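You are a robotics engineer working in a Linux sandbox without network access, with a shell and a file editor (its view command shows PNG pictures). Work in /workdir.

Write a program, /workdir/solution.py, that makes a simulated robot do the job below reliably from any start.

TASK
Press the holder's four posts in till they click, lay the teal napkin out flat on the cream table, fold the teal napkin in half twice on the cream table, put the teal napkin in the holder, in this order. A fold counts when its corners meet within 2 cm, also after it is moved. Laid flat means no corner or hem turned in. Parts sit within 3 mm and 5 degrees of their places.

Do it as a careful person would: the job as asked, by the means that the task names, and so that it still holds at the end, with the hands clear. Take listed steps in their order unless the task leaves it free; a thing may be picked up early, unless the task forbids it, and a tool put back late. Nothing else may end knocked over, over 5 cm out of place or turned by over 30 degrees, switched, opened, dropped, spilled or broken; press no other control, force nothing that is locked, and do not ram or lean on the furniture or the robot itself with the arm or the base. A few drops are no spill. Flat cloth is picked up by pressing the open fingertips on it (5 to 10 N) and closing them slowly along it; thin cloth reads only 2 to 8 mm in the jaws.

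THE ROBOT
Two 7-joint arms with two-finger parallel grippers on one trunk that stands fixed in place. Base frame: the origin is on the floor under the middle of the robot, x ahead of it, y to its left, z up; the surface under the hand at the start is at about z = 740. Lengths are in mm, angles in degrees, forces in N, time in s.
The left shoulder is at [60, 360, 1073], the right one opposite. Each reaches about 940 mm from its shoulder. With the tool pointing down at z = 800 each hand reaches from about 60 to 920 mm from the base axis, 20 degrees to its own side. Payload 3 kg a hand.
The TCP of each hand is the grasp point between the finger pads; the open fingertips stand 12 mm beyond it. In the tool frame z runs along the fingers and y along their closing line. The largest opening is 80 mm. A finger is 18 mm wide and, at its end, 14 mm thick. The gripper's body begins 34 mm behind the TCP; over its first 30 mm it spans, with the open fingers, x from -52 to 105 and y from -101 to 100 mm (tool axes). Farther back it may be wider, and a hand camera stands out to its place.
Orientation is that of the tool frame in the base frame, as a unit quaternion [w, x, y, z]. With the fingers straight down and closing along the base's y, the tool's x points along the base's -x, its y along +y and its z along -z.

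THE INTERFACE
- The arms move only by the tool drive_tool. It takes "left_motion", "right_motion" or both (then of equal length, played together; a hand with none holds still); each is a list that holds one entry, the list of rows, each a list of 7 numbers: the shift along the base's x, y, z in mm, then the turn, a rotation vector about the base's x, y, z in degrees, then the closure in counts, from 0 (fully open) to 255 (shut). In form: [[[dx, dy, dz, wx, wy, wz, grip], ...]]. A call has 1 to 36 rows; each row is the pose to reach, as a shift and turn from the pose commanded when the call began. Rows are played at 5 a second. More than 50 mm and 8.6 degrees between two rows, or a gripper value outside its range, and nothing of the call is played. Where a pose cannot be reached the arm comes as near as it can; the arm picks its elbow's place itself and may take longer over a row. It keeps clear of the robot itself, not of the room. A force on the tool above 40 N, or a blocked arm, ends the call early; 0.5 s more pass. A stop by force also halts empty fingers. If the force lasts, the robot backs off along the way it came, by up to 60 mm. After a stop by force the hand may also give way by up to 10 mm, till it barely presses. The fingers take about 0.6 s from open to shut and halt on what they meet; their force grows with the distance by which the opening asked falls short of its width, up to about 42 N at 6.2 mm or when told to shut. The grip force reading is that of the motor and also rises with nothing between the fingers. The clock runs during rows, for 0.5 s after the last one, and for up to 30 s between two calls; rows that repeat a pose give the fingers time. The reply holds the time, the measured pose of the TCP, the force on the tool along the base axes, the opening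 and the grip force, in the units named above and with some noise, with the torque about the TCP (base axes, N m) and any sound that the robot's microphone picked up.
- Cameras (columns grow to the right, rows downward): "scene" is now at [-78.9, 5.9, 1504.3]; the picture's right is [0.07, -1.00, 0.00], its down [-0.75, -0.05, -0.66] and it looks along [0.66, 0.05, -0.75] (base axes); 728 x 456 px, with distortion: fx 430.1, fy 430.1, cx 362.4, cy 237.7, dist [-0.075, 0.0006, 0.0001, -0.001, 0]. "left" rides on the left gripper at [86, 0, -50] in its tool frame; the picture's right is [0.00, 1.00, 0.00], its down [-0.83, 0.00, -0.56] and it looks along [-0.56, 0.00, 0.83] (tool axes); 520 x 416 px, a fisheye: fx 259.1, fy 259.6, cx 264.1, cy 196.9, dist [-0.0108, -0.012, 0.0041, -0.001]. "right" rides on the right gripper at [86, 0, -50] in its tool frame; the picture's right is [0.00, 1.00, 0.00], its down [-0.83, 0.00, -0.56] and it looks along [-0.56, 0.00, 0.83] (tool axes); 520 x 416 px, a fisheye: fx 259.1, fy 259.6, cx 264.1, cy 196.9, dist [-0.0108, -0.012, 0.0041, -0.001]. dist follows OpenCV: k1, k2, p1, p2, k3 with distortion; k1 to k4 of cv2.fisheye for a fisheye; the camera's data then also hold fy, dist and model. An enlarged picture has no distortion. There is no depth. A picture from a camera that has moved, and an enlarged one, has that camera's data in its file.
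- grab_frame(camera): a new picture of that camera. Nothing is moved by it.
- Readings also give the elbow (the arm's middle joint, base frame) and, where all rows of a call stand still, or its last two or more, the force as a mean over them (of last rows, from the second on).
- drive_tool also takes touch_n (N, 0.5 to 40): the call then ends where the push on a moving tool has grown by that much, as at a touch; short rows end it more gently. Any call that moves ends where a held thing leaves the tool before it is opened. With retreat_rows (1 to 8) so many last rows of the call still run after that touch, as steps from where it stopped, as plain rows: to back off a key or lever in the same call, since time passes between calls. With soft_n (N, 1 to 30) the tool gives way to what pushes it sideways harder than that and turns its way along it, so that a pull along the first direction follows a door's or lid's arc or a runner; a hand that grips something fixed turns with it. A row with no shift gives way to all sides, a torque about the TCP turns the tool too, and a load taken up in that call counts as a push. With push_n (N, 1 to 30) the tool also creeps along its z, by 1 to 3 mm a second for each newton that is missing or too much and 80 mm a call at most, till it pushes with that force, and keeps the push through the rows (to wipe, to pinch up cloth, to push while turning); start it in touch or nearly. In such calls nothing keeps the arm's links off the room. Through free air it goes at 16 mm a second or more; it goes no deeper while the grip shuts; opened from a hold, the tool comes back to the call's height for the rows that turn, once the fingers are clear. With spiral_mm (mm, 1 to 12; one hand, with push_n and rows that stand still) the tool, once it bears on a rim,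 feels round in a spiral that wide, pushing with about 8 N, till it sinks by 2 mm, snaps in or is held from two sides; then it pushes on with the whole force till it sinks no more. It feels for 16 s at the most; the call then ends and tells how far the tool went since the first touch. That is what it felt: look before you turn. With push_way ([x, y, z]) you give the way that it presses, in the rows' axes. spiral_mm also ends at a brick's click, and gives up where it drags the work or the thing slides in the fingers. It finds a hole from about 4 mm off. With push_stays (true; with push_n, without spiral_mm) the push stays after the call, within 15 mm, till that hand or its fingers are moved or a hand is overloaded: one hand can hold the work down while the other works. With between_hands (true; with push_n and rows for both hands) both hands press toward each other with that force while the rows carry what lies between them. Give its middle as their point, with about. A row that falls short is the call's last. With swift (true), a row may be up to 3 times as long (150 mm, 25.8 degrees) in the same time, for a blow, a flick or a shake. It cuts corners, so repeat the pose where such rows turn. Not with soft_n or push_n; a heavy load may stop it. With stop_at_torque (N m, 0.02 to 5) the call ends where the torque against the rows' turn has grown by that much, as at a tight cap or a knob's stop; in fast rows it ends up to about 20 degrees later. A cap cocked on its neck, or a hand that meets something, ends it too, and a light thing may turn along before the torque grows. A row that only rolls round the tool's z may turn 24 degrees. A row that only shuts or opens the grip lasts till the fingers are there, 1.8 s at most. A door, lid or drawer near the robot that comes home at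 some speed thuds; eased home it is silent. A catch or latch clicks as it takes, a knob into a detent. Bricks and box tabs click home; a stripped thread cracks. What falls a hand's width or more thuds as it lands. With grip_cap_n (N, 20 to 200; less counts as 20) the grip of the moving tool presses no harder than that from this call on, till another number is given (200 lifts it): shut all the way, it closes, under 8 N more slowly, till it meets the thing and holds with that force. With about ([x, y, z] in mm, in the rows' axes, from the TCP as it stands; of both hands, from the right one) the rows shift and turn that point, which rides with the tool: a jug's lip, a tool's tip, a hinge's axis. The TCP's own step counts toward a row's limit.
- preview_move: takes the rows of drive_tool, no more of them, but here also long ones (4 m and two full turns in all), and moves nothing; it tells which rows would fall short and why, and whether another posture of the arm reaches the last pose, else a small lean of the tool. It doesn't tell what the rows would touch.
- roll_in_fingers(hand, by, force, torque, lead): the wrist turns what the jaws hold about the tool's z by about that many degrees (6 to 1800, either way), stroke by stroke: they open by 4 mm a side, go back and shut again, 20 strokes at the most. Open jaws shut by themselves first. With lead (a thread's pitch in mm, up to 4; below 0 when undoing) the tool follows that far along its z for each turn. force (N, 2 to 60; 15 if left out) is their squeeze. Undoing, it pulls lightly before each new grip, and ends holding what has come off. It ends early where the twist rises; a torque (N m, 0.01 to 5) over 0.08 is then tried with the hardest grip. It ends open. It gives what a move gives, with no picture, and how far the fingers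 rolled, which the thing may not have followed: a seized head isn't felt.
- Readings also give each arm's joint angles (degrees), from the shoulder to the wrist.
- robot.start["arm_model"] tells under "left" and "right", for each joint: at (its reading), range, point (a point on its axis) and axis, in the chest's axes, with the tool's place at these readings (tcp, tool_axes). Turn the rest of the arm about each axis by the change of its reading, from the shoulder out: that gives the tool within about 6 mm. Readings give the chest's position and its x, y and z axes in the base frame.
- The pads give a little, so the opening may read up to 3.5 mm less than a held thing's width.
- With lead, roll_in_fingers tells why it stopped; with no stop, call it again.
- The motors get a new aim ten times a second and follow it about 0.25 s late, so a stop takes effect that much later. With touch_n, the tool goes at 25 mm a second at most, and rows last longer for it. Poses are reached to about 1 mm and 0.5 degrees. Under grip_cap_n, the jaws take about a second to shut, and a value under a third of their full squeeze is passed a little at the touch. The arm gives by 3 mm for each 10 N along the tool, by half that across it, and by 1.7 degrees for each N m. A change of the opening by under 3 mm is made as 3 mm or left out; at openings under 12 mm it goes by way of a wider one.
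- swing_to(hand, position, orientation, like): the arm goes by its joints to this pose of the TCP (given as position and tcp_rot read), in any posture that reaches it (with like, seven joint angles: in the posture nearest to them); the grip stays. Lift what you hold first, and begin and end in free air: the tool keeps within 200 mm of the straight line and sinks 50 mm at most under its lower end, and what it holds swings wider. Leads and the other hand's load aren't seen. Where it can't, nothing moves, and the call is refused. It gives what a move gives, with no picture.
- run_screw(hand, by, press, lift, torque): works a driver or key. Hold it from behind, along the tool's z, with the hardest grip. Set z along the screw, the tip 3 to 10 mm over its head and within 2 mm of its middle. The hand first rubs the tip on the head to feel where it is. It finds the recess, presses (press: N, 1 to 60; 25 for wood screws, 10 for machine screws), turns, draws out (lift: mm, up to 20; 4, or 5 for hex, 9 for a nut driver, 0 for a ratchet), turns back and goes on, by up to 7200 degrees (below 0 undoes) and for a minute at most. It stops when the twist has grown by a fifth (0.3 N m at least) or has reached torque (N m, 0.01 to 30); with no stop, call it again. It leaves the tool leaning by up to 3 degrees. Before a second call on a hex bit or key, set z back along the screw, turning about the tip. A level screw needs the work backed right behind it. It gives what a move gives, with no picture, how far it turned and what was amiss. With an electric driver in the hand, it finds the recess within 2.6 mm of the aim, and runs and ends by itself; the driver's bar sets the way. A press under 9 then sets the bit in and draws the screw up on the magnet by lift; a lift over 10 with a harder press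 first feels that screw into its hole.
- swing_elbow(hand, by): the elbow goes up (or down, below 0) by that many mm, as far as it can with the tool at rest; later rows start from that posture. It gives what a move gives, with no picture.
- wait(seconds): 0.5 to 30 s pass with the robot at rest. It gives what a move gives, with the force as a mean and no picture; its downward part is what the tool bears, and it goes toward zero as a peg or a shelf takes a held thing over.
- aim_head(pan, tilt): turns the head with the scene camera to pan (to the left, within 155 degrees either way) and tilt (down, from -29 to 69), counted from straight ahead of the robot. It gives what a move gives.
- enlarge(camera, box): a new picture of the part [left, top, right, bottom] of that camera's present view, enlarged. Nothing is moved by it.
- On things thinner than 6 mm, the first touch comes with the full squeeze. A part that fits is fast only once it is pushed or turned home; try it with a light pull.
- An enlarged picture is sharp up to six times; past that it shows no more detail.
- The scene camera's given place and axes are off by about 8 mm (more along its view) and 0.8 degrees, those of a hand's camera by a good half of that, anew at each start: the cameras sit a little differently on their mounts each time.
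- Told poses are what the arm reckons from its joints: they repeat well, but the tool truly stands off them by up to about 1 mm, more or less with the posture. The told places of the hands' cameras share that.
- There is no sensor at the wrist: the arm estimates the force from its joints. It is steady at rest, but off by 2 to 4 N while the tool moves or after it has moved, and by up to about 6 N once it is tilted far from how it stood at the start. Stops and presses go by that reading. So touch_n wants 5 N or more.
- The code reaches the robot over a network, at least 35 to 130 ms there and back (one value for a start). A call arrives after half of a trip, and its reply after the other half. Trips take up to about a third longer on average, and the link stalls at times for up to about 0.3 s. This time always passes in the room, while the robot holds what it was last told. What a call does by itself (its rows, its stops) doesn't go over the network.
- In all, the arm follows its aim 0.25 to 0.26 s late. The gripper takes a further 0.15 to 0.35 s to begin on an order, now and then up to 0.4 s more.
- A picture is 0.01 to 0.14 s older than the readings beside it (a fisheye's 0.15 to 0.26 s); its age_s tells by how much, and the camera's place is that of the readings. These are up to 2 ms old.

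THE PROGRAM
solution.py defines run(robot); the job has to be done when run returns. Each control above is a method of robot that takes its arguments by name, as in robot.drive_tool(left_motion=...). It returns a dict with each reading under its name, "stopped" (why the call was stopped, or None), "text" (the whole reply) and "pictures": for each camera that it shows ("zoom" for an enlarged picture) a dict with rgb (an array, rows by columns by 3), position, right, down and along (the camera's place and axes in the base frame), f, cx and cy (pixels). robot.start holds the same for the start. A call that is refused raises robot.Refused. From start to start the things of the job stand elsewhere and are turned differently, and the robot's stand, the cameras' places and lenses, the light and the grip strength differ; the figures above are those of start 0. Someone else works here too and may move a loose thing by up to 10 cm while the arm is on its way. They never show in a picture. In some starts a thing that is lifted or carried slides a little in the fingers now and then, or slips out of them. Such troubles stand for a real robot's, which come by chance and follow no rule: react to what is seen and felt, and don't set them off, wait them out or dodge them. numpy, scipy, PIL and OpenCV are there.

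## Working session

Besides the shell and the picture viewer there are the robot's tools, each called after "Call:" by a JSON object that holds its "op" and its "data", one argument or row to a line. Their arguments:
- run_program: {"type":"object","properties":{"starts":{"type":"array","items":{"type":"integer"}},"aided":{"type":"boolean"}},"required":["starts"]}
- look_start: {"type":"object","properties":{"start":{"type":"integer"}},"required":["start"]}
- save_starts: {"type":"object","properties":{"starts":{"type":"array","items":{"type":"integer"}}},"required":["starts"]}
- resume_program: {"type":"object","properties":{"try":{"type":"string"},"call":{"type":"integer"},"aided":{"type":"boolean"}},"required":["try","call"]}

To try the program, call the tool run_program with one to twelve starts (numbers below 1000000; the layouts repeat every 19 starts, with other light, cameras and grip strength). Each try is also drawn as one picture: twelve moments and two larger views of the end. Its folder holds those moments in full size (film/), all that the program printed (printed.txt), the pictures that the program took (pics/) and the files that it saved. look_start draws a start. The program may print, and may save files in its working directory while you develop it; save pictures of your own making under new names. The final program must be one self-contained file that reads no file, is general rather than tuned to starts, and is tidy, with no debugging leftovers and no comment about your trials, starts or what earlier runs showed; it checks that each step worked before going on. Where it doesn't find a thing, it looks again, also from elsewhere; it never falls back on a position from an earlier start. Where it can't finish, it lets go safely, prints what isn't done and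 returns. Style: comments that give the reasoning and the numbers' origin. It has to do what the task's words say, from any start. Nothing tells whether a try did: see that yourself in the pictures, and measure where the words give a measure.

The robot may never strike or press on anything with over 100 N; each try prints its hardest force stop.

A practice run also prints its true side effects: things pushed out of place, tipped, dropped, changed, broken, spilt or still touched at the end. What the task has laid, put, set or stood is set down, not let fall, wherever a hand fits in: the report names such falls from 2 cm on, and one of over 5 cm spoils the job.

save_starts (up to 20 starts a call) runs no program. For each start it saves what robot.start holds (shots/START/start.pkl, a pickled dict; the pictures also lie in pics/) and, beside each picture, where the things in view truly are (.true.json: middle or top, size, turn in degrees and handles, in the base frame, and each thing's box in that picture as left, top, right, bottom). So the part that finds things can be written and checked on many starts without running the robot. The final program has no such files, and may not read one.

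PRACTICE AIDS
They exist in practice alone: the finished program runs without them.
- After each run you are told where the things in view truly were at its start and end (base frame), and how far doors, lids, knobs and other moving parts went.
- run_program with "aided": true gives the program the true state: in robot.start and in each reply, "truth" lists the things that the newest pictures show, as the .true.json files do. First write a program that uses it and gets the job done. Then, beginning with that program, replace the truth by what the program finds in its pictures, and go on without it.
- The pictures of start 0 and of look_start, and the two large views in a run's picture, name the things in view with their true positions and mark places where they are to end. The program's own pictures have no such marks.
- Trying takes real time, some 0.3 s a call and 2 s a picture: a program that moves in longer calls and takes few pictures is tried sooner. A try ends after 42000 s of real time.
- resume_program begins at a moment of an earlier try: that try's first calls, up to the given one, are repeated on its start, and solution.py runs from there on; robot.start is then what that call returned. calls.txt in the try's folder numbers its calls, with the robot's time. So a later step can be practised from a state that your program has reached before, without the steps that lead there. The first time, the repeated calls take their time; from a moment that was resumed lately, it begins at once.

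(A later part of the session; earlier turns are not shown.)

```bash
cd /workdir; cat src/f_cloth.py
```

```text
# ---- Handling cloth ----

PINCH_JAWS = 44.0           # narrower jaws raise no ridge in a cloth this stiff
PINCH_PUSH = 7.0            # the task gives 5 to 10 N
HEM_INSET, HEM_FOOT = 4.0, 12.5     # a hem is held so far in from it, with so much under the outer finger
TWO_LAYERS, FULL_JAWS = 2.05, 14.0   # a pinch of one layer reads 1.7 to 2 in the jaws, a ridge of several up to 12
ARM_GAP = 185.0             # arms that come closer dodge each other, the left elbow toward the wall
TOUCH_Z = TABLE_Z + TIP     # the TCP with the fingertips on the table
OVER_POSTS = 835.0          # the TCP with the fingertips 10 mm over a post
# A brush, as (way out from a corner's tip, fingertips over the table): high enough to turn a
# standing flap of 16 mm over by its tip, and then down on that flap.
BRUSH = ((-40, 6), (-12, 9), (12, 9), (12, 1))
LOOSE_JAWS = 18.0           # a standing crease then only leans on one finger
STEADY_REACH = 355.0        # with its wrist closer to the shoulder, an arm judders as it pushes
GLIDE_GAP, GLIDE_JAWS, GLIDE_PUSH = 240.0, 60.0, 5.0    # four fingertips in a row then span most of the napkin


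class Pinch:
    """Where open jaws come down on the cloth, and the angle across which they close; if `free`, others will do.

    The hand shifts by `sweep` as they close; at half the jaws' width one finger stands still and the other rakes.
    A pinch that has to be exact names the `corner` (place, way inward, way along) by which it is set.
    Of its `tilts`, those near `tilt` are the best. The wrist should keep its `bend`: nearly straight,
    the arm misjudges its push.
    """

    def __init__(self, place, angle, jaws=PINCH_JAWS, sweep=(0.0, 0.0), free=False, corner=None,
                 tilts=(0, 6, -6, 12, -15, 22, -28), tilt=0, push=PINCH_PUSH, bend=24.0):
        self.place, self.angle, self.jaws, self.free, self.tilt = np.array(place), angle, jaws, free, tilt
        self.sweep, self.corner, self.tilts, self.push, self.bend = np.array(sweep), corner, tilts, push, bend


def hem_pinch(corner, inward, along):
    """Rakes a single corner along its hem, so that no more than a short foot is left beyond the fingers."""
    return Pinch(corner + HEM_INSET * inward + (PINCH_JAWS / 2 + HEM_FOOT) * along, angle_of(inward),
                 sweep=PINCH_JAWS / 2 * along, corner=(corner, inward, along))


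def crease_pinches(rim, ahead):
    """Both hands' pinches on the line across the strip from that place on its hems; they lean apart to stand so close.

    Both layers buckle: the right fingers press on the first crease, and the left ones with their outer edges on the
    lower half's bare margin. From wider jaws the ridge comes flat-topped and falls over to one side.
    """
    return {hand: Pinch(rim - depth * left_of(ahead), angle_of(ahead) + 90, 47.0, tilts=tilts, tilt=tilts[0], push=9.0, bend=15.0)
            for hand, depth, tilts in (("left", 8, (18, 15, 11)), ("right", 167, (9, 12, 6, 2)))}


def arm_gap(poses):
    """The least distance between the middles of two arms, from above the hands to the elbows."""
    def line(hand, pose):
        wrist, z = wrist_of(hand, pose), pose.rot[:, 2]
        joints = np.array([pose.p - 150 * z, pose.p - WRIST_BACK * z, wrist, elbow_of(hand, wrist)])
        return np.linspace(joints[:-1], joints[1:], 12).reshape(-1, 3)

    return spatial.distance.cdist(*itertools.starmap(line, poses.items())).min() if len(poses) == 2 else np.inf


class Hold:
    """The hands that hold the cloth, moving as one body. Its angle is square to the line between them;
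    a single hand turns and leans with its arm."""

    def __init__(self, poses):
        places = [poses[hand].p[:2] for hand in HANDS if hand in poses]
        self.middle, self.gap = np.mean(places, 0), dist(places[0], places[-1])
        self.angle = wrap(angle_of(places[0] - places[-1]) - 90) if self.gap else bearing(*poses, self.middle)
        self.yaws = {hand: pose.yaw - self.angle for hand, pose in poses.items()}
        # Hands that stand close keep their lean along that line, which holds their wrists apart.
        self.splays = {hand: pose.lean @ heading(self.angle + 90) if 0 < self.gap < 220 else 0.0 for hand, pose in poses.items()}

    def poses(self, middle, z, angle=0.0, prefer=0.0):
        """The hands' poses there, leaning along that angle as nearly as preferred as their reach allows; or None."""
        angle = angle if self.gap else bearing(*self.yaws, middle)
        ahead = heading(angle)
        places = {hand: middle + SIDE[hand] * self.gap / 2 * left_of(ahead) for hand in self.yaws}
        # Where a wrist runs out of turn, it twists the cloth a little.
        yaws = {hand: np.clip(np.clip(yaw + angle, *(bearing(hand, places[hand]) + 0.99 * np.array(ROLL_RANGE[hand]))),
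                              yaw + angle - 20, yaw + angle + 20) for hand, yaw in self.yaws.items()}
        # The right hand may lean back some more, to keep its wrist off the left forearm.
        for lean, duck in itertools.product((0, 8, -8, 16, -16, 24, -24, 32, -32, 40, -40, 48, 56),
                                            (0, 8, 16, 24) if self.gap and angle < -20 else (0,)):
            poses = {hand: Pose(at(places[hand], z), yaws[hand],
                                (prefer + lean - duck * (hand == "right")) * ahead + self.splays[hand] * left_of(ahead))
                     for hand in places}
            if all(reaches(hand, pose) for hand, pose in poses.items()) and arm_gap(poses) >= ARM_GAP:
                return poses
        return None

    def lift_way(self, middle, z, angle=0.0):
        """Up by 200 mm at the most, and on in an even turn to that place."""
        low = min(z, TOUCH_Z + 200)
        return [self.poses(self.middle + t * (middle - self.middle), low + t * (z - low),
                           self.angle + t * (angle - self.angle)) for t in np.linspace(0, 1, 5)]


def shifted(poses, shifts):
    """The hands' poses, each shifted level. Hands that stand close keep their gap, or the arms would dodge each other."""
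    hold = Hold(poses)
    if 0 < hold.gap < 175:
        line = left_of(heading(hold.angle))
        mean = np.mean([shift @ line for shift in shifts.values()])
        shifts = {hand: shift + (mean - shift @ line) * line for hand, shift in shifts.items()}
    return {hand: pose.moved(at(shifts[hand], 0)) for hand, pose in poses.items()}


class Hands:
    """Pinches, carries and lets go of the napkin."""

    def __init__(self, room):
        self.room, self.rig = room, room.rig
        self.pinches = {}
        self.raked = {}     # to which side of its heading each hand has raked: 1, -1, or 0 for a plain pinch

    # -- planning --

    @staticmethod
    def apart(poses):
        """Whether the hands' bodies keep 8 mm between them, and the arms as much as the robot wants."""
        if arm_gap(poses) < ARM_GAP:
            return False
        body = np.vstack([np.reshape(np.meshgrid(*map(np.linspace, low, high, (4, 9, 3))), (3, -1)).T
                          for low, high in HAND_BOXES])
        return all(np.linalg.norm(own - np.clip(own, low, high), axis=1).min() > 8
                   for own in ((one.p + body @ one.rot.T - other.p) @ other.rot
                               for one, other in itertools.permutations(poses.values(), 2))
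                   for low, high in HAND_BOXES)

    def passable(self, way):
        """Whether shut hands may stand at each of a list of {hand: pose}."""
        return all(way) and all(all(self.room.clear(hand, pose, 0.0) for hand, pose in poses.items()) and self.apart(poses)
                                for poses in way)

    def stances(self, hand, pinch):
        """(cost, pose) of the best ways in which a hand can make that pinch."""
        out = []
        for turn in np.arange(-360, 361, 22.5 if pinch.free else 180):
            yaw = wrap(pinch.angle, 180) + turn
            poses = (tilted(at(pinch.place, self.room.level_at(pinch.place) + dip(tilt)), yaw, tilt) for tilt in pinch.tilts)
            poses = (pose for pose in poses if self.room.clear(hand, pose, pinch.jaws)
                     and wrist_bend(hand, pose) > pinch.bend * (1.0 if pinch.free else 0.75))
            out += [(0.3 * abs(wrap(turn, 90)) + abs(pose.tilt - pinch.tilt) ** 1.1 + 0.1 * abs(yaw - bearing(hand, pinch.place))
                     + 20 * (wrist_bend(hand, pose) < pinch.bend), pose)
                    for pose in itertools.islice(poses, 1 if pinch.free else None)]
        return sorted(out, key=lambda option: option[0])[:7 if pinch.free else None]

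    def approach(self, poses):
        """The way to over those poses; the wrists do their turning while the hands are still far apart."""
        def between(hand, along, turned):
            start, end = self.rig.pose(hand), poses[hand].at_height(TRAVEL_Z + 30)
            turn = start.blend(end, turned)
            return Pose(start.blend(end, along).p, turn.yaw, turn.lean)

        return [{hand: between(hand, *shares) for hand in poses} for shares in ((0.3, 0.5), (0.6, 1), (1, 1))]

    def plan(self, pinches, route):
        """The best poses for {hand: pinch} from which `route` finds the hold a clear way; or None."""
        options = itertools.product(*(self.stances(hand, pinch) for hand, pinch in pinches.items()))
        previews = 0
        for option in sorted(options, key=lambda option: sum(cost for cost, _ in option)):
            poses = {hand: pose for hand, (_, pose) in zip(pinches, option)}
            way = self.apart(poses) and route(Hold(poses))
            if way and self.passable(way):
                if self.rig.can_follow(self.approach(poses) + [poses] + way):
                    return poses
                previews += 1
                if previews == 3:
                    break
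        return None

    # -- moving --

    def holds(self, hand):
        return EMPTY_JAWS < self.rig.width(hand) < FULL_JAWS

    def poses(self, hands=None):
        return {hand: self.rig.pose(hand) for hand in hands or self.pinches}

    def shift(self, by, hands=None, **options):
        return self.rig.go({hand: pose.moved(by) for hand, pose in self.poses(hands).items()}, **options)

    def untwist(self):
        """Rows twist the left arm bit by bit, which would send its elbow to the wall; False if it stays twisted."""
        if "left" in self.pinches and self.rig.now["left_joint angles"][2] < -8:
            self.room.untwist(9.0)
        return abs(self.rig.now["left_joint angles"][2]) < 70

    def hover(self, pinches, poses):
        """Takes the open hands to over their poses; False if they didn't get there."""
        self.pinches = dict(pinches)
        jaws = max(pinch.jaws for pinch in pinches.values())
        way = self.approach(poses)
        self.rig.follow({h: [stop[h] for stop in way] + [pose.at_height(TRAVEL_Z)] for h, pose in poses.items()},
                        speed=225, opening=jaws, rest=1)
        self.untwist()
        return all(dist(self.rig.pose(h).p, pose.at_height(TRAVEL_Z).p) < 8 for h, pose in poses.items())

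    def descend(self, poses, jaws=None):
        """Comes down to those poses; from a post's height on by touch, since things may have been moved."""
        self.rig.go({h: pose.at_height(max(min(self.rig.pose(h).p[2], OVER_POSTS), pose.p[2] + 20)) for h, pose in poses.items()},
                    speed=150, opening=jaws)
        self.rig.go(poses, speed=40, touch_n=12)

    def press(self, force, hands):
        """Lets the hands creep down till they push with that force."""
        for _ in range(5):
            self.rig.play({h: [(self.rig.pose(h), self.rig.opening[h])] * 5 for h in hands}, push_n=force, push_way=STRAIGHT_DOWN)
            if min(self.rig.force(hand)[2] for hand in hands) > 0.7 * force:
                break

    def work_jaws(self, opening, shifts, push=0.0):
        """Takes the jaws evenly to an opening while each hand of {hand: shift} shifts level, with that push if any.

        A fingertip that moves on the bare table may judder, which reads as a push and ends the call; then it goes on.
        """
        starts, done = {hand: self.rig.opening[hand] for hand in shifts}, dict.fromkeys(shifts, 0.0)

        def row(hand, pose, t):
            return pose.moved(at((t - done[hand]) * shifts[hand], 0)), starts[hand] + t * (opening - starts[hand])

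        for _ in range(5):
            rows = max(2, math.ceil(10 * (1 - min(done.values()))))
            steps = {h: [row(h, pose, t) for t in [*np.linspace(done[h], 1, rows + 1)[1:], 1, 1]]
                     for h, pose in self.poses(shifts).items()}
            if not self.rig.play(steps, **(dict(push_n=push, push_way=STRAIGHT_DOWN) if push else {}))["stopped"]:
                break
            for hand in shifts:
                done[hand] = np.clip((self.rig.width(hand) - starts[hand]) / (opening - starts[hand]), 0, 1)
                self.rig.opening[hand] = self.rig.width(hand) if self.rig.width(hand) > 12 else opening
            if push:
                self.press(push, shifts)

    def pinch(self, poses, jaws=None):
        """From above, presses the fingers on the cloth, closes them and lifts a little; True if all hold."""
        pinches = {hand: self.pinches[hand] for hand in poses}
        self.raked.update({h: round(unit(pinches[h].sweep) @ heading(pose.yaw + 90)) for h, pose in poses.items()})
        self.descend({h: pose.moved(10 * UP) for h, pose in poses.items()}, jaws)
        l0 = [self.rig.pose(h).lean for h in poses]  # DEV
        push = max(pinch.push for pinch in pinches.values())
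        self.press(min(push, PINCH_PUSH), poses)
        off = [np.r_[self.rig.pose(h).p[2] - poses[h].p[2], self.rig.pose(h).lean - l] for h, l in zip(poses, l0)]; f = [self.rig.force(h)[2] for h in poses] + [self.rig.now["left_joint angles"][k] for k in (2, 5)]  # DEV
        if push > PINCH_PUSH:   # in two stages, since the hand creeps the faster the more is missing
            self.press(push, poses)
        self.work_jaws(0.0, {h: pinch.sweep for h, pinch in pinches.items()}, push)
        self.rig.go({h: Pose(self.rig.pose(h).p + 20 * UP, pose.yaw, pose.lean) for h, pose in poses.items()}, speed=60)
        log("  pinch", *poses.values(), "off", *off, "F", np.array(f), "w", [self.rig.width(h) for h in poses], "t", self.rig.now["time_s"])  # DEV
        return all(map(self.holds, poses))

    def unpinch(self, poses):
        """Undoes a pinch made at those poses: opening under a push draws the ridge flat again."""
        self.descend({h: pose.moved(at(self.pinches[h].sweep, 10)) for h, pose in poses.items()})
        self.press(GLIDE_PUSH, poses)
        self.work_jaws(max(pinch.jaws for pinch in self.pinches.values()) + 16, {h: -self.pinches[h].sweep for h in poses}, GLIDE_PUSH)
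        self.rise()

    def carry(self, way, speed, rest=1):
        """Takes the hands through a list of {hand: pose}; True if they get to its end and still hold.

        A call also ends early where a part of the cloth slips or an elbow has to dodge, so it goes on from there.
        """
        way = list(filter(None, way))
        for _ in range(4 if way else 0):
            way = [self.poses()] + way
            reply = self.rig.follow({h: [poses[h] for poses in way[1:]] for h in self.pinches}, speed, rest=rest)
            now = self.poses()
            if all(dist(now[h].p, way[-1][h].p) < 8 for h in now) or not all(map(self.holds, now)):
                if not all(map(self.holds, now)): log("  lost", now, [self.rig.width(h) for h in now])  # DEV
                return all(map(self.holds, now))
            log("  short", now, [l for l in reply["text"].splitlines() if "out of reach" in l])  # DEV
            leg = np.argmin([sum(dist(a[h].p, now[h].p) + dist(now[h].p, b[h].p) - dist(a[h].p, b[h].p) for h in now)
                             for a, b in zip(way, way[1:])])
            if "blocked" in str(reply["stopped"]) or max(np.linalg.norm(self.rig.force(hand)) for hand in now) > 25:
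                self.rig.go({h: pose.blend(way[leg][h], 40 / max(dist(pose.p, way[leg][h].p), 40)) for h, pose in now.items()})
                self.room.mind_elbow("left")
                break
            way = way[leg + 1:]
        return False

    def fling(self, way):
        """Comes to rest at the first of a list of {hand: pose} and goes through the others in one row each."""
        if not (all(way) and self.carry(way[:1], 150, rest=6)):
            return False
        rows = {hand: [pose] for hand, pose in self.poses().items()}
        for (hand, poses), (last, stop) in itertools.product(rows.items(), zip(way, way[1:])):
            turn = math.hypot(stop[hand].yaw - poses[-1].yaw, dist(stop[hand].lean, poses[-1].lean))
            turned = poses[-1].blend(stop[hand], 22 / max(turn, 22))       # a swift row may turn by 25 degrees
            poses.append(Pose(poses[-1].p + stop[hand].p - last[hand].p, turned.yaw, turned.lean))
        t = self.rig.now["time_s"]  # DEV
        self.rig.play({h: [(pose, self.rig.opening[h]) for pose in poses[1:]] for h, poses in rows.items()}, swift=True)
        log("  fling", round(self.rig.now["time_s"] - t, 1), Hold(way[0]).middle, [round(dist(self.rig.pose(h).p, way[-1][h].p)) for h in rows])  # DEV
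        return all(map(self.holds, rows))

    def draw_taut(self, most, ease):
        """Parts the hands slowly till the cloth pulls, and eases off, or till they are `most` apart."""
        hold = Hold(self.poses())

        def part(by, **options):
            way = at(left_of(heading(hold.angle)) * by / 2, 0)
            return self.rig.go({h: pose.moved(SIDE[h] * way) for h, pose in self.poses().items()}, **options)

        if len(self.pinches) == 2 and hold.gap < most and part(most - hold.gap, speed=14, touch_n=6)["stopped"]:
            f = [self.rig.force(h)[1] for h in HANDS]  # DEV
            part(-ease, speed=40)
            log("  taut", round(hold.gap), round(Hold(self.poses()).gap), np.array(f), np.array([self.rig.force(h)[1] for h in HANDS]))  # DEV

    def set_down(self):
        """Where a carry has ended early, one hand keeps the cloth and takes it down to the middle of the lane."""
        high = [h for h, pose in self.poses().items() if self.holds(h) and pose.p[2] > self.room.level_at(pose.p) + TIP + 40]
        if high:
            hand = max(high, key=HANDS.index)
            log("  set down", self.poses())  # DEV
            if self.pinches.pop(OTHER[hand], None):
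                self.rig.set_jaws([OTHER[hand]], PINCH_JAWS)
                self.room.park([OTHER[hand]])
            spot = np.array([self.room.table[0] - 20, self.room.lane])
            goal = self.room.pose_at(hand, at(within_reach(hand, spot, 730.0), OVER_POSTS))
            self.room.travel(hand, goal, TOUCH_Z + 250, speed=150)
            self.descend({hand: goal.at_height(self.room.level_at(goal.p) + TIP + 14)})

    def rise(self):
        self.shift(40 * UP, speed=70)
        self.rig.go({h: pose.at_height(max(pose.p[2], TRAVEL_Z + 55)) for h, pose in self.poses().items()})

    def let_go(self, way=-1):
        """Opens the jaws and rises. After a rake the finger that stood still does so again; with `way` 1, the other."""
        self.set_down()
        jaws = min(FULL_OPEN, 14 + max(pinch.jaws for pinch in self.pinches.values()))
        self.work_jaws(jaws, {h: way * self.raked[h] * jaws / 2 * heading(pose.yaw + 90) for h, pose in self.poses().items()})
        self.rise()

    def loosen(self):
        """Draws the rear fingers back from a laid fold's crease."""
        self.shift(at(-LOOSE_JAWS / 3 * heading(Hold(self.poses()).angle), 0), opening=LOOSE_JAWS, rest=8)

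    def tighten(self):
        """Takes that crease again; True if both hands hold."""
        self.shift(at(LOOSE_JAWS / 3 * heading(Hold(self.poses()).angle), 0), opening=0.0, rest=5)
        return all(map(self.holds, HANDS))

    def iron_out(self):
        """From 30 mm up, lays a hem down and draws its corners out under the outer fingers.

        Those feet hang 22 mm deep; from there on the hands come down inward, so they trail and cannot tuck under.
        The fingers pause where the pinched ridge is just drawn flat, since a crease gives slowly.
        """
        line, inward, flat, clear = left_of(heading(Hold(self.poses()).angle)), 17.0, PINCH_JAWS - 6, PINCH_JAWS + HEM_FOOT + 2
        self.rig.follow({h: [pose.moved(at(-SIDE[h] * by * line, 0)).at_height(TOUCH_Z + z) for by, z in ((0, 23), (12, 15), (inward, 4))]
                         for h, pose in self.poses().items()}, speed=40)
        self.press(4.0, HANDS)
        probe(self, "down")  # DEV
        self.work_jaws(flat, {h: SIDE[h] * (inward + flat / 2) * line for h in HANDS}, 4.0)
        self.press(4.0, HANDS)
        self.work_jaws(clear, {h: SIDE[h] * (clear - flat) / 2 * line for h in HANDS}, 4.0)
        self.rise()

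    def heap_aside(self, outline, avoid):
        """Lifts the napkin by a pinch near its middle, but off the places to avoid, and heaps it on open table."""
        spot = self.room.open_spot(130.0)

        def route(hold):
            return [hold.poses(place, TOUCH_Z + z) for place, z in
                    ((hold.middle, 150), (hold.middle, 350), (spot - [50, 0], 350), (spot, 150), (spot + [40, 0], 25))]

        places = [place for place in Chart(outline.middle, 120.0, 20.0).grid(0)[..., :2].reshape(-1, 2)
                  if outline.depth(place) > 20 and all(dist(place, other) > 45 for other in avoid)]
        for place, hand in itertools.product(sorted(places, key=lambda place: dist(place, outline.middle)), HANDS):
            pinches = {hand: Pinch(place, 0, 56.0, free=True)}
            poses = self.plan(pinches, route)
            if poses:
                if self.hover(pinches, poses) and self.pinch(poses):
                    self.carry(route(Hold(self.poses())), 120)
                return self.let_go()

    def glide_way(self, stops):
        """The list of {hand: pose} as the middle between the hands goes through those (x, y, angle); or None."""
        stops, ways = np.vstack([np.linspace(a, b, 4) for a, b in zip(stops, stops[1:])]), []
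        for hand in HANDS:
            options = ([tilted(at(placed((0, SIDE[hand] * GLIDE_GAP / 2), stop), TABLE_Z + dip(tilt)), stop[2], tilt) for stop in stops]
                       for tilt in (0, -8, 8, -16, 16, -24, -30))
            options = (way for way in options
                       if all(self.room.clear(hand, pose, GLIDE_JAWS) and wrist_bend(hand, pose) > 22 for pose in way))
            ways.append(max(options, default=[], key=lambda way: min(
                STEADY_REACH, *(dist(wrist_of(hand, pose)[:2], SHOULDER[hand][:2]) for pose in way))))
        return [dict(zip(HANDS, poses)) for poses in zip(*ways)] or None

    def glide(self, way):
        """From just above, presses the open fingers on the lying cloth and slides it along that way; this leaves no crease."""
        self.rig.go({hand: pose.moved(40 * UP) for hand, pose in way[0].items()}, speed=150)
        self.descend({hand: pose.moved(10 * UP) for hand, pose in way[0].items()})
        for _ in range(4):      # a judder ends the call; it goes on from the next stop
            self.press(GLIDE_PUSH, HANDS)
            self.rig.follow({hand: [poses[hand].at_height(pose.p[2]) for poses in way[1:]] for hand, pose in self.poses().items()},
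                            speed=55, rest=2, push_n=GLIDE_PUSH, push_way=STRAIGHT_DOWN)
            way = way[np.argmin([dist(poses["left"].p, self.rig.pose("left").p) for poses in way]):]
            if len(way) == 1:
                break
        log("  glide", *self.poses().values(), [round(dist(self.rig.pose(h).p, way[-1][h].p)) for h in HANDS], *(self.rig.force(h) for h in HANDS))  # DEV
        self.shift(40 * UP, speed=100)

    def stroke(self, place, out):
        """(hand, pose to look from, poses of a brush outward over a corner); or None.

        The camera stands over the cloth, since from outside a flap that stands up would look like the point.
        """
        strokes = []
        for hand, tilt, turn in itertools.product(HANDS, (0, 12, -15, 22, -28), range(-180, 181, 15)):
            yaw = bearing(hand, place) + turn
            cost = abs(tilt) + 0.05 * abs(turn) - 10 * SIDE[hand] * out[1] - 60 * min(heading(yaw) @ out, 0.3)
            strokes.append((cost, hand, yaw, tilt))
        for _, hand, yaw, tilt in sorted(strokes):
            way = [tilted(at(place + step * out, TABLE_Z + dip(tilt) + gap), yaw, tilt) for step, gap in BRUSH]
            lookout = tilted(at(place - 70 * out + (50 - 2.8 * tilt) * heading(yaw), TRAVEL_Z), yaw, tilt)
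            if (all(self.room.clear(hand, pose, 0.0) for pose in (way[0], way[-1], lookout))
                    and all(reaches(hand, pose.at_height(TRAVEL_Z + 55)) for pose in (way[0], lookout))):
                return hand, lookout, way
        return None

    def lookout(self, place, out):
        """(hand, pose) from which a camera looks straight down on a corner, so no layer hides another by its height; or None."""
        pose = Pose(at(place - 75 * out, self.room.level_at(place) + 160), angle_of(-out))
        hands = [hand for hand in HANDS if self.room.clear(hand, pose, 0.0)]
        return hands and (max(hands, key=lambda hand: wrist_bend(hand, pose)), pose)

    def brush(self, hand, way):
        """Makes that stroke with shut fingers, and rests on the corner, since a crease gives slowly."""
        self.descend({hand: way[0]}, 0.0)
        self.rig.follow({hand: way[1:]}, speed=25, rest=8, touch_n=12)
        self.shift(25 * UP, [hand], speed=80)
```

```bash
cd /workdir; ls -d runs/161*; grep -E "SEE|quarter|scrape|turn|move|corner" runs/161_start130/log.txt | cut -c1-170 | tail -60
```

```text
runs/161_start124
runs/161_start125
runs/161_start126
runs/161_start127
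runs/161_start128
runs/161_start129
runs/161_start130
runs/161_start131
runs/161_start132
runs/161_start133
runs/161_start134
runs/161_start135
SEE s0 #22 [525. 100. -80.] 397 227 fill 0.589 cell [0.0, 0.21, 0.64] area 53 C 1 | open 0.42 top 773 hems 270 267 275 211 diag 64 364 z [743 741 741 741] t 706
 move tips 1 {'left': array([439, 243]), 'right': array([603,  88])}
SEE s0 #25 [674. 115.  -6.] 373 330 fill 0.846 cell [0.28, 0.81, 0.86] area 104 C 2 | open 0.8 top 764 hems 327 300 335 324 diag 487 420 z [741 741 741 764] t 755
 move tips -1 {'left': array([530, 266]), 'right': array([549,  23])}
SEE s0 #28 [575.  67. -10.] 354 311 fill 0.841 cell [0.09, 0.73, 0.89] area 93 C 2 | open 0.73 top 766 hems 365 268 252 313 diag 386 447 z [741 741 741 761] t 813
 turn 1
SEE slid #31 [627.  79.  85.] 347 335 fill 0.856 cell [0.02, 0.78, 0.89] area 100 C 2 | open 0.75 top 767 hems 356 286 238 323 diag 387 449 z [741 741 741 765] t 842
 move hem -1 {'left': array([485, 231]), 'right': array([456, -44])}
SEE s0 #36 [612.  98.  90.] 365 360 fill 0.934 cell [0.45, 0.9, 0.93] area 123 C 3 | open 0.93 top 763 hems 376 362 332 332 diag 518 469 z [741 741 741 763] t 894
  quarter 0 0.91
  corner right [433 -83] (array([426, -86]), np.float64(38.5)) c0 out 13 z 1
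  quarter 1 0.45
  quarter 2 0.84
  corner left [789 266] (array([788, 274]), np.float64(40.0)) c2 out 5 z 1
  quarter 3 0.84
  corner left [435 278] (array([426, 282]), np.float64(33.5)) c1 out 11 z 1
 turn -1
SEE slid #42 [621.  90.   2.] 370 356 fill 0.91 cell [0.33, 0.89, 0.91] area 120 C 3 | open 0.91 top 764 hems 371 363 334 329 diag 516 469 z [741 741 741 764] t 942
 scrape
SEE slid #45 [569.  44.  -1.] 364 360 fill 0.897 cell [0.34, 0.82, 0.88] area 118 C 3 | open 0.91 top 771 hems 368 368 337 321 diag 514 468 z [741 741 742 771] t 991
  quarter 0 0.59
 turn -1
SEE slid #48 [620.  88.   4.] 365 343 fill 0.893 cell [0.02, 0.82, 0.85] area 112 C 3 | open 0.86 top 760 hems 325 367 315 330 diag 514 427 z [741 741 741 758] t 1019
 scrape
SEE slid #51 [539.  65. -63.] 363 356 fill 0.898 cell [0.0, 0.89, 0.92] area 116 C 2 | open 0.9 top 771 hems 374 315 354 344 diag 510 470 z [741 741 741 771] t 1064
  quarter 3 0.69
SEE s0b #52 [539.  65. -63.] 363 356 fill 0.898 cell [0.0, 0.89, 0.92] area 116 C 2 | open 0.9 top 771 hems 374 315 354 344 diag 510 470 z [741 741 741 771] t 1064
 move tips -1 {'left': array([381, 121]), 'right': array([ 488, -128])}
SEE s0 #55 [582. 120. -83.] 360 349 fill 0.898 cell [0.0, 0.91, 0.93] area 113 C 2 | open 0.88 top 767 hems 358 335 311 321 diag 503 430 z [741 741 752 742] t 1118
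  quarter 1 0.73
  corner right [767  -2] (array([776, -10]), np.float64(65.0)) c1 out 5 z 1
  quarter 2 0.91
  corner left [726 316] (array([732, 325]), np.float64(42.5)) c0 out 17 z 1
 turn -1
SEE slid #60 [622. 100.   4.] 372 354 fill 0.862 cell [0.24, 0.9, 0.91] area 114 C 1 | open 0.86 top 764 hems 359 334 310 316 diag 498 430 z [741 741 743 741] t 1162
 scrape
SEE slid #63 [611.  76. -26.] 368 366 fill 0.921 cell [0.46, 0.91, 0.94] area 124 C 3 | open 0.94 top 759 hems 373 371 338 334 diag 515 484 z [741 744 743 749] t 1208
  quarter 0 0.89
  corner right [371  -7] (array([363, -12]), np.float64(34.5)) c1 out 9 z 4
SEE mended #65 [611.  77. -25.] 368 366 fill 0.921 cell [0.46, 0.91, 0.94] area 124 C 3 | open 0.94 top 759 hems 373 371 338 334 diag 515 484 z [741 744 743 749] t 1217
 move hem -1 {'left': array([528, 278]), 'right': array([390,  20])}
SEE s0 #70 [604.  98. -90.] 366 361 fill 0.935 cell [0.42, 0.9, 0.92] area 124 C 3 | open 0.94 top 761 hems 365 375 344 339 diag 525 480 z [741 742 741 758] t 1269
  quarter 0 0.89
  corner right [425 -82] (array([423, -88]), np.float64(35.0)) c1 out 8 z 2
  quarter 1 0.81
  corner right [776 -80] (array([783, -85]), np.float64(47.0)) c0 out 16 z 1
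  quarter 2 0.42
  quarter 3 0.9
  corner left [423 278] (array([421, 282]), np.float64(33.0)) c2 out 6 z 1
 turn 1
SEE slid #76 [618.  84.  -1.] 370 358 fill 0.926 cell [0.45, 0.91, 0.92] area 123 C 3 | open 0.93 top 757 hems 361 373 351 343 diag 524 485 z [741 742 741 757] t 1318
 turn 1
SEE slid #79 [619.  85.  -4.] 372 354 fill 0.921 cell [0.43, 0.9, 0.92] area 121 C 3 | open 0.93 top 758 hems 373 359 352 338 diag 524 481 z [741 742 741 754] t 1343
 scrape
SEE slid #82 [577.  42.  -5.] 362 357 fill 0.898 cell [0.31, 0.84, 0.87] area 116 C 3 | open 0.89 top 768 hems 368 372 330 291 diag 513 441 z [741 741 741 760] t 1387
  quarter 0 0.0
  quarter 3 0.0
 turn 1
SEE slid #85 [603.  98.  -9.] 365 349 fill 0.912 cell [0.0, 0.87, 0.91] area 116 C 3 | open 0.9 top 760 hems 349 343 323 336 diag 516 434 z [741 742 741 760] t 1414
 scrape
```

```bash
cd /workdir; cat src/e_shape.py; cat src/h_main.py; cat src/zdev.py
```

```text
# ---- Making out the napkin ----

NAPKIN = 372.0      # its side; pale lines part it into four by four cells
CELL = 84.0         # the teal of a cell
LINE = 9.0          # the pale line on two sides of each cell; so two hems have a pale border and two have none


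class Tip:
    """A point of the outline: its place, the way out from it, its opening angle, and how far round it lies."""

    def __init__(self, place, out, opening, along):
        self.place, self.out, self.opening, self.along = place, out, opening, along
        self.true = False   # whether it is one of the napkin's own corners
    def __repr__(self): return f"{'C' if self.true else 't'}{self.place.astype(int)}"  # DEV


def teal_in(view, cream, grid):
    """Which points of a grid the view shows as teal: over about half of the napkin's own tint."""
    tint = view.sample(grid, tints(view, cream))[..., 0] * seen(view, grid)
    return tint < (min(-0.15, 0.45 * np.median(tint[tint < -0.15])) if np.any(tint < -0.15) else -0.15)


class Outline:
    """The napkin as one view shows it, taken to lie at one height."""

    def __init__(self, view, cream, table, level=TABLE_Z + 2):
        chart = self.chart = Chart(table, np.array([360.0, 510.0]), 1.5)
        self.view, self.cream, self.level = view, cream, level
        self.teal = teal_in(view, cream, chart.grid(level)) & chart.mask(placed(rectangle(*TABLE_SIZE), table))
        # Closing by 14 mm bridges the pale lines.
        size = 2 * round(7 / chart.step) + 1
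        whole = cv2.morphologyEx(self.teal.astype(np.uint8), cv2.MORPH_CLOSE,
                                 cv2.getStructuringElement(cv2.MORPH_ELLIPSE, (size, size)))
        contours = cv2.findContours(whole, cv2.RETR_EXTERNAL, cv2.CHAIN_APPROX_NONE)[0]
        contour = max(contours, key=cv2.contourArea, default=np.zeros((1, 1, 2), np.int32))
        self.area = cv2.contourArea(contour) * chart.step ** 2
        self.found = self.area > CELL ** 2
        if self.found:
            points = ndimage.gaussian_filter1d(chart.places(contour[:, 0]), 1.0, axis=0, mode="wrap")
            way = np.r_[0, np.cumsum(np.linalg.norm(np.roll(points, -1, 0) - points, axis=1))]
            marks = np.arange(0, way[-1], 2.0)
            self.points = np.transpose([np.interp(marks, way[:-1], column, period=way[-1]) for column in points.T])
            self.mask, self.girth = chart.mask(self.points), way[-1]
            self.middle = chart.places(np.argwhere(self.mask).mean(0)[::-1])
            self.tips = self.find_tips()
            self.mark_corners()
            middle, sides, angle = cv2.minAreaRect(self.points.astype(np.float32))
            self.box = np.array([*middle, wrap(angle + 90 * (sides[0] < sides[1]), 180)])    # along its length
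            self.length, self.width = max(sides), min(sides)
            self.fill = self.area / np.prod(sides)

    def find_tips(self):
        """The outline's points, judged over 40 mm to each side."""
        back, ahead = np.roll(self.points, 20, 0) - self.points, np.roll(self.points, -20, 0) - self.points
        back, ahead = (v / np.linalg.norm(v, axis=1, keepdims=True) for v in (back, ahead))
        turn = np.degrees(np.arctan2(ahead[:, 0] * back[:, 1] - ahead[:, 1] * back[:, 0], np.sum(ahead * back, 1)))
        opening = (turn * np.sign(cv2.contourArea(self.points.astype(np.float32), True))) % 360
        sharp = (opening == ndimage.minimum_filter1d(opening, 25, mode="wrap")) & (opening < 150)
        return [Tip(self.points[i], unit(-back[i] - ahead[i]), opening[i], 2.0 * i) for i in np.flatnonzero(sharp)]

    def mark_corners(self):
        """A true corner is the tip of a whole cell; a fold cuts its cells short."""
        labels = ndimage.label(ndimage.binary_erosion(self.teal & self.mask))[0]
        # Each patch as a share of a cell; the erosion takes 0.07 off it.
        shares = np.r_[0, np.bincount(labels.ravel())[1:]] * (self.chart.step / CELL) ** 2
        self.shares, self.cells = ndimage.maximum_filter((shares * (shares < 1.15))[labels], 9), -np.sort(-np.r_[shares, np.zeros(16)])
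        for label in np.flatnonzero((shares > 0.55) & (shares < 1.25)):
            cell = self.chart.places(np.argwhere(labels == label)[:, ::-1]).astype(np.float32)
            box = cv2.minAreaRect(cell)
            fill = len(cell) * self.chart.step ** 2 / np.prod(box[1])
            if fill < 0.72 or min(box[1]) < 0.7 * CELL or max(box[1]) > 1.2 * CELL:
                continue
            for tip in self.tips:
                for vertex in cv2.boxPoints(box):
                    out = unit(vertex - box[0])
                    if dist(vertex, tip.place) < 17 and tip.opening < 120 and out @ tip.out > 0.9:
                        tip.true, tip.out = True, out

    def wholeness(self, a, b):
        """The least share of a cell along the side from a to b: about 0.9 where that is a hem lying flat."""
        inward = unit(left_of(b - a))
        places = np.linspace(a, b, 9)[1::2] + 45 * np.sign(inward @ (self.middle - a)) * inward
        return ndimage.map_coordinates(self.shares, self.chart.cells(places).T[::-1], order=0).min()

    def quarter_share(self, place, out):
        """The least share of a cell among the four at a corner."""
        places = placed(list(itertools.product((-45, -130), repeat=2)), (*place, angle_of(out) - 45))
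        return ndimage.map_coordinates(self.shares, self.chart.cells(places).T[::-1], order=0).min()

    def corners(self):
        """The tips that lie outermost along its box's diagonals, each with that diagonal: near right, far right and so on."""
        ways = [heading(wrap(self.box[2], 90) + turn) for turn in (-135, -45, 45, 135)]
        return [(max(self.tips, key=lambda tip: tip.place @ out), out) for out in ways]

    def depth(self, place):
        """How far inside the outline a place lies."""
        return cv2.pointPolygonTest(self.points.astype(np.float32), (float(place[0]), float(place[1])), True)

    def side(self, angle):
        """The way out from the box's side that faces nearest to that angle, and how far out that side lies."""
        turn = 90 * round((angle - self.box[2]) / 90)
        return heading(self.box[2] + turn), (self.width if turn % 180 else self.length) / 2

    def corner(self, angle):
        """Its outermost point toward the box's corner that faces nearest to that angle, and the way out from it."""
        out = heading(angle + wrap(self.box[2] + 45 - angle, 90))
        return self.points[np.argmax(self.points @ out)], out

    def shift_to(self, view, cream, place):
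        """How far a closer view puts the cloth round that place from here, and how well the two then agree."""
        patch, wide = Chart(place, 90.0, 1.5), Chart(place, 111.0, 1.5)
        grid = patch.grid(self.level)
        close = (teal_in(view, cream, grid) - 0.5) * seen(view, grid)
        cells = self.chart.cells(wide.grid(0)).astype(np.float32)
        own = cv2.remap(self.teal.astype(np.float32), cells[..., 0], cells[..., 1], cv2.INTER_LINEAR) - 0.5
        _, best, _, cell = cv2.minMaxLoc(cv2.matchTemplate(own, close.astype(np.float32), cv2.TM_CCORR))
        return patch.origin - wide.places(cell), best / max(np.sum(close ** 2), 1.0)


def cloth_in(view, cream, grid):
    """Which points of a grid, in steps of 0.5 mm, show the napkin with its pale border."""
    teal = teal_in(view, cream, grid)
    tint, gap = view.sample(grid, tints(view, cream))[..., 0], ndimage.distance_transform_edt(~teal) * 0.5
    # The border is bluer than the table beside it by 0.06 and more; in a shadow both are redder, but less so than the floor.
    table = (gap > 12) & (gap < 26) & ndimage.binary_erosion(abs(tint - 0.05) < 0.13, iterations=4) & seen(view, grid)
    beside = cv2.GaussianBlur(tint * table, (0, 0), 24) / np.maximum(cv2.GaussianBlur(np.float32(table), (0, 0), 24), 1e-3)
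    return ndimage.binary_opening(teal | (tint < beside - 0.04) & (gap < 12) & seen(view, grid), iterations=3)


def level_grid(origin, ahead, across, rows, columns, level=TABLE_Z):
    """Points on a lying cloth, in steps of 0.5 mm over those two ranges."""
    grid = origin + np.arange(*rows, 0.5)[:, None, None] * ahead + np.arange(*columns, 0.5)[:, None] * across
    return np.dstack([grid, np.full(grid.shape[:2], level + 2)])


def find_tip(view, cream, place, out):
    """The cloth's outermost point near a place, and its width 14 mm behind that; or None."""
    grid = level_grid(place, out, left_of(out), (-70, 70), (-70, 70))
    cloth = cloth_in(view, cream, grid)
    end = max(np.flatnonzero(cloth.sum(1) > 2), default=0)
    if not 28 <= end < len(cloth) - 1 or not cloth[end - 6].any():
        return None
    return grid[end - 6][cloth[end - 6]].mean(0)[:2] + 3 * out, cloth[end - 28].sum() * 0.5


def edge_points(cloth, visible, lines):
    """(line, first point with cloth) for those lines of a grid on which bare table is seen before it."""
    lines = lines[lines < len(cloth)]
    first = cloth[lines].argmax(1)
    return np.c_[lines, first][(first > 20) & visible[lines, first - 20]]


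def find_edge(view, cream, guess, inward):
    """How far inward of a guess the cloth's edge lies; or None."""
    grid = level_grid(guess, left_of(inward), inward, (-35, 35), (-45, 45))
    points = edge_points(cloth_in(view, cream, grid), seen(view, grid), np.arange(0, len(grid), 4))
    return np.median(points[:, 1]) / 2 - 45 if len(points) > 12 else None


def find_corner(view, cream, guess, ahead, across, reach, length=110.0):
    """Where a hem meets a side within `reach` of a guess, and the way that hem runs; or None.

    The cloth lies `ahead` of the hem and `across` from the side. So much of the hem's length is used.
    """
    grid = level_grid(guess, ahead, across, (-reach - 25, reach + 70), (-reach - 25, reach + length))
    cloth, visible = cloth_in(view, cream, grid), seen(view, grid)
    hem = edge_points(cloth.T, visible.T, int(2 * (2 * reach + 25)) + np.arange(0, 120, 4))
    if len(hem) < 8:
        return None
    side = edge_points(cloth, visible, int(np.median(hem[:, 1])) + np.arange(24, 100, 4))
    if len(side) < 8:
        return None
    column = np.median(side[:, 1])
    hem = edge_points(cloth.T, visible.T, int(column) + np.arange(20, int(2 * length), 4))
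    if len(hem) < 20:
        return None
    slope = stats.theilslopes(hem[:, 1], hem[:, 0])[0]
    row = np.median(hem[:, 1] - slope * (hem[:, 0] - column))
    column += slope * (np.median(side[:, 0]) - row)
    return grid[0, 0, :2] + (row * ahead + column * across) / 2, unit(across + slope * ahead)


def shortfall(view, cream, corner, ahead, across):
    """How far a ridge has drawn a corner's tip back from where its hems would meet, as a shift."""
    cloth = cloth_in(view, cream, level_grid(corner, ahead, across, (-40, 80), (-40, 80)))[80:, 80:]
    # The first 9 mm are left out, since two pale borders cross in the table's colour.
    row = min(int(np.median(cloth[:, 18:40].argmax(0))), 18)
    column = min(np.median(cloth[row + 18:row + 36].argmax(1)), 18)
    return (row * ahead + column * across) / 2


def sharpness(image, scale):
    """The image's greatest curvature at each cell: high at thin lines and sharp steps, low in shadows and sheen."""
    a, b, c = (ndimage.gaussian_filter(image, scale, order=order) for order in ((2, 0), (1, 1), (0, 2)))
    return abs(a + c) / 2 + np.hypot((a - c) / 2, b)


def without_specks(mask, size):
    labels = ndimage.label(mask, np.ones((3, 3)))[0]
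    return mask & (np.bincount(labels.ravel())[labels] > size)


def corner_spread(view, cream, place, out, level):
    """How far apart an enlarged view shows the corners of the layers that end near a place; good to about 3 mm."""
    grid = level_grid(place, *(heading(angle_of(out) + turn) for turn in (135, -135)), (-35, 75), (-35, 75), level)
    light = view.sample(grid, cv2.GaussianBlur(np.log(view.rgb.astype(np.float32).mean(2) + 4), (0, 0), 0.5))
    tint, teal = view.sample(grid, tints(view, cream, 0.5))[..., 0], teal_in(view, cream, grid)
    gap = ndimage.distance_transform_edt(~teal) * 0.5
    beyond = (gap > 20) & ndimage.binary_erosion(seen(view, grid), iterations=8, border_value=1)
    if teal.mean() < 0.1 or beyond.mean() < 0.02:
        return np.inf
    # The ground is smooth right up to the stack, whose pale borders may have just the ground's colour.
    rough = teal.copy()
    for lines, least in ((sharpness(light, 1.3), 0.01), (sharpness(tint, 2.2), 0.002)):
        rough |= lines > max(least, 3.5 * np.median(lines[beyond]))
    wood = ndimage.binary_opening((tint > 0.3) & (level == TABLE_Z), iterations=5)      # the holder may stand close by
    rough = without_specks(rough & (gap < 16) & ~ndimage.binary_dilation(wood, iterations=12), 30)
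    smooth = ndimage.distance_transform_edt(~rough) > 7
    stack = ndimage.distance_transform_edt(~ndimage.binary_propagation(beyond & smooth, mask=smooth)) > 11
    stack = ndimage.binary_propagation(teal & stack, mask=ndimage.binary_opening(stack, iterations=2))
    # A layer's edge is sharper than any line of the pattern. The top layer's corner is the outermost
    # place from which a wedge of 60 degrees and 40 mm crosses no edge; the others stick out as the stack's points.
    edges = sharpness(light, 1.1) > np.maximum(0.042, 0.022 + 0.4 * ndimage.gaussian_gradient_magnitude(light, 2.5))
    edges = without_specks(edges, 6) | ~ndimage.binary_erosion(stack, iterations=2, border_value=1)
    steps = np.indices((80, 80))
    wedge = (steps.min(0) >= 0.27 * steps.max(0)) & (np.hypot(*steps) < 80)
    top = np.argwhere(cv2.filter2D(np.float32(edges), -1, np.float32(wedge), anchor=(0, 0), borderType=cv2.BORDER_CONSTANT) < 18)
    cells = np.argwhere(stack)
    points = [top[top.sum(1).argmin()] - 2] + [cells[np.argmin(cells @ heading(angle))] for angle in (27, 45, 63)]
    return spatial.distance.pdist(points).max() * 0.5
# ---- The job ----

def press_posts(room):
    if not (room.survey() or room.survey()):
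        raise Trouble("the holder's holes could not be made out")
    Posts(room).run()
    log("posts done", room.rig.now["time_s"])  # DEV


def stow_napkin(room):
    Napkin(room).run()


def tidy_up(room):
    """Slides the holder back to where it stood, and takes the hands clear."""
    if room.home is not None and not (room.slide_holder(room.home) or room.holder_at(room.home, 40.0, 25.0)):
        raise Trouble("it would not slide there")
    room.park()


def attempt(room, step, undone):
    """True if the step gets done; else it tells what is left undone, and the hands let go."""
    try:
        step(room)
        return True
    except (Trouble, room.rig.robot.Refused) as trouble:
        print(f"Not done: {undone} ({trouble}).")
        log("TROUBLE", trouble)  # DEV
        room.let_go()
        return False


def run(robot):
    room = Room(robot)
    if attempt(room, press_posts, "pressing all four posts in, and the napkin's steps"):
        attempt(room, stow_napkin, "folding the napkin and putting it in the holder")
    attempt(room, tidy_up, "putting the holder back in its place")
    gaps(room.rig, "end", heading(0)); log(" end", room.holder, room.home, room.rig.now["time_s"])  # DEV
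SAVED=[]
def nap(rig):
    t=rig.now.get('truth') or []; t=t['things'] if isinstance(t,dict) else t
    return next((x for x in t if x['name']=='teal napkin'),None)
def corners(rig):
    n=nap(rig); return None if n is None else np.array(n['own_corners'])
def keep(room,tag,v,camera='scene'):
    SAVED.append(dict(tag=tag,camera=camera,picture=dict(v.picture,rgb=cv2.imencode('.jpg',v.rgb,[cv2.IMWRITE_JPEG_QUALITY,95,cv2.IMWRITE_JPEG_SAMPLING_FACTOR,cv2.IMWRITE_JPEG_SAMPLING_FACTOR_444])[1]),t=room.rig.now['time_s'],mount=room.rig.mount[camera],cream=room.cream[camera],truth=nap(room.rig),table=room.table,holder=room.holder,block=room.block))
def dump_state(room):
    pickle.dump(dict(mount=room.rig.mount,cream=room.cream,table=room.table,holder=room.holder,block=room.block,home=room.home,lane=room.lane,seated=room.seated),open('state.pkl','wb'))
def restore(room):
    import base64
    s=pickle.loads(base64.b64decode(STATE)); room.rig.mount.update(s.pop('mount')); room.__dict__.update(s); dump_state(room)
def told(rig):
    n=nap(rig)
    if n is None: return ''
    C=np.array(n['own_corners']); d=lambda i,j: round(dist(C[i],C[j]))
    return f"| open {n['lies_open']} top {n['top_z']:.0f} hems {d(0,1)} {d(1,2)} {d(2,3)} {d(3,0)} diag {d(0,2)} {d(1,3)} z {C[:,2].astype(int)}"
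def centring(rig,poses,ahead,offset):
    C=corners(rig)
    if C is None: return ''
    C=C[:,:2]; s=C@ahead; lo,hi=C[s<s.mean()],C[s>=s.mean()]; a=left_of(ahead); out=[]
    for h,p in poses.items():
        f=lambda S: np.interp(p.p[:2]@a,*zip(*sorted((c@a,c@ahead) for c in S))) if np.ptp(S@a)>100 else (S@ahead).mean()
        out.append(round(float(p.p[:2]@ahead-(f(lo)+f(hi))/2),1))
    return out,'border ok' if (C[0]-C.mean(0))@offset>0 else 'BORDER WRONG'
HOLDERS=np.array([[604, -82], [653, -169], [452, -187], [489, -148], [570, -197], [602, -277], [557, -118], [490, -12], [662, -166], [627, -216], [660, -147], [669, -214], [530, -87], [694, -195], [519, -75], [468, -175], [546, -122], [789, -148], [729, -228]])
def K(room): return int(np.argmin(np.linalg.norm(HOLDERS-room.home[:2],axis=1)))
def corner_truth(rig,view,place):
    C=corners(rig)
    if C is None: return ''
    k=int(np.argmin(np.linalg.norm(C[:,:2]-place,axis=1))); out=unit(C[k,:2]-C[:,:2].mean(0))
    return f"c{k} out {(C[k,:2]-place)@out:.0f} z {C[k,2]-740:.0f}"
def near_truth(rig,place,ahead,across):
    C=corners(rig)
    if C is None: return ''
    return [(k,round((c[:2]-place)@ahead),round((c[:2]-place)@across)) for k,c in enumerate(C) if dist(c[:2],place)<45 and c[2]<770]
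def probe(H,tag):
    rig=H.rig
    if 'truth' not in rig.now: return
    for h in H.pinches: keep(H.room,tag,rig.look(h),h)
    C=corners(rig)
    if C is None: return
    hold=Hold(H.poses()); h=next(iter(H.pinches)); a=hold.angle if hold.gap else wrap(rig.pose(h).yaw,180); F=np.array([at(heading(a),0),at(heading(a+90),0),UP])
    log('  @'+tag,round(hold.gap),[rig.width(h) for h in H.pinches],[(F@(c-rig.pose(h).p)).round().astype(int).tolist() for c in C])
def gaps(rig,tag,ahead):
    rig.look('scene'); C=corners(rig)
    if C is None: return
    F=np.array([at(ahead,0),at(left_of(ahead),0),UP]); base=C[np.argmin(C[:,2])]
    log('  #'+tag,'max',round(max(dist(a,b) for a in C for b in C)),[(F@(c-base)).round().astype(int).tolist() for c in C])
def top_view(n,outline,tag):
    room=n.room; h='right'; yaw=bearing(h,outline.box[:2])
    room.travel(h,Pose(at(outline.box[:2]-10*heading(yaw),1000),yaw,-12*heading(yaw)) if dist(outline.box[:2],SHOULDER[h][:2])<650 else Pose(at(outline.box[:2]-20*heading(yaw),1000),yaw),rest=1)
    keep(room,'top_'+tag,room.look(h),h); room.park()
def corner_views(n):
    room=n.room; rig=n.rig; C=corners(rig)
    for h,p in n.hands.poses().items(): pass
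    hold=Hold(n.hands.poses()); rig.go({h:p.at_height(TRAVEL_Z).moved(at(40*heading(hold.angle),0)) for h,p in n.hands.poses().items()},rest=2)
    for h in HANDS: keep(room,'f1corner',room.look(h),h)
TESTS=''; AGAIN=False
def way_of(hold,marks,origin,angle,z0):
    return [hold.poses(placed((s,y),(*origin,angle)),z0+z,angle,lean) for s,y,z,lean in marks]
def lay_test(n,tag,marks,origin,angle,z0,speed=90,high=245):
    H=n.hands; hold=Hold(H.poses())
    if not all(map(H.holds,HANDS)): return
    way=way_of(hold,marks,origin,angle,z0); up=hold.poses(hold.middle-130*heading(hold.angle),HOLDER_Z+TIP+245,hold.angle)
    if not H.passable(way): log('  impassable',tag); return
    H.carry([up]+way[:1],130,rest=4)
    H.carry(way[1:],speed); probe(H,'down_'+tag)
def lay_tests(n,names):
    for k in names.split(): lay_test(n,k,globals()[k],n.room.holder[:2],wrap(n.room.holder[2],90),HOLDER_Z+TIP)
def stack_views(n,outline):
    room=n.room; rig=n.rig; a=wrap(room.holder[2],90); c=placed((-92,95),(*room.holder[:2],a))
    for tag,h,yaw,back,z in (('stack_top','right',a,10,900),('stack_left','left',a-90-30,-10,850)):
        room.travel(h,Pose(at(c+back*heading(yaw),z),yaw),rest=2); v=room.look(h); keep(room,tag,v,h)
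        px=v.project(np.array([at(c+[dx,dy],760) for dx in(-55,55) for dy in(-55,55)])); box=np.r_[np.maximum(px.min(0),0),np.minimum(px.max(0),v.size-1)]
        try: keep(room,tag+'_zoom',View(rig.note(rig.robot.enlarge(camera=h,box=[int(x) for x in box]))['pictures']['zoom'],rig.mount[h]),h)
        except rig.robot.Refused: log('zoom refused',box)
        room.park()
    top_view(n,outline,'loaded')

def held_ids(H):
    C=corners(H.rig)
    return None if C is None else [int(np.argmin(np.linalg.norm(C-H.rig.pose(h).p,axis=1))) for h in HANDS[::-1]]
def true_spread(n,place):
    C=corners(n.rig)
    if C is None: return None
    near=[k for k in range(4) if dist(C[k,:2],place)<90]
    return round(spatial.distance.pdist(C[near]).max()) if len(near)>1 else None
```

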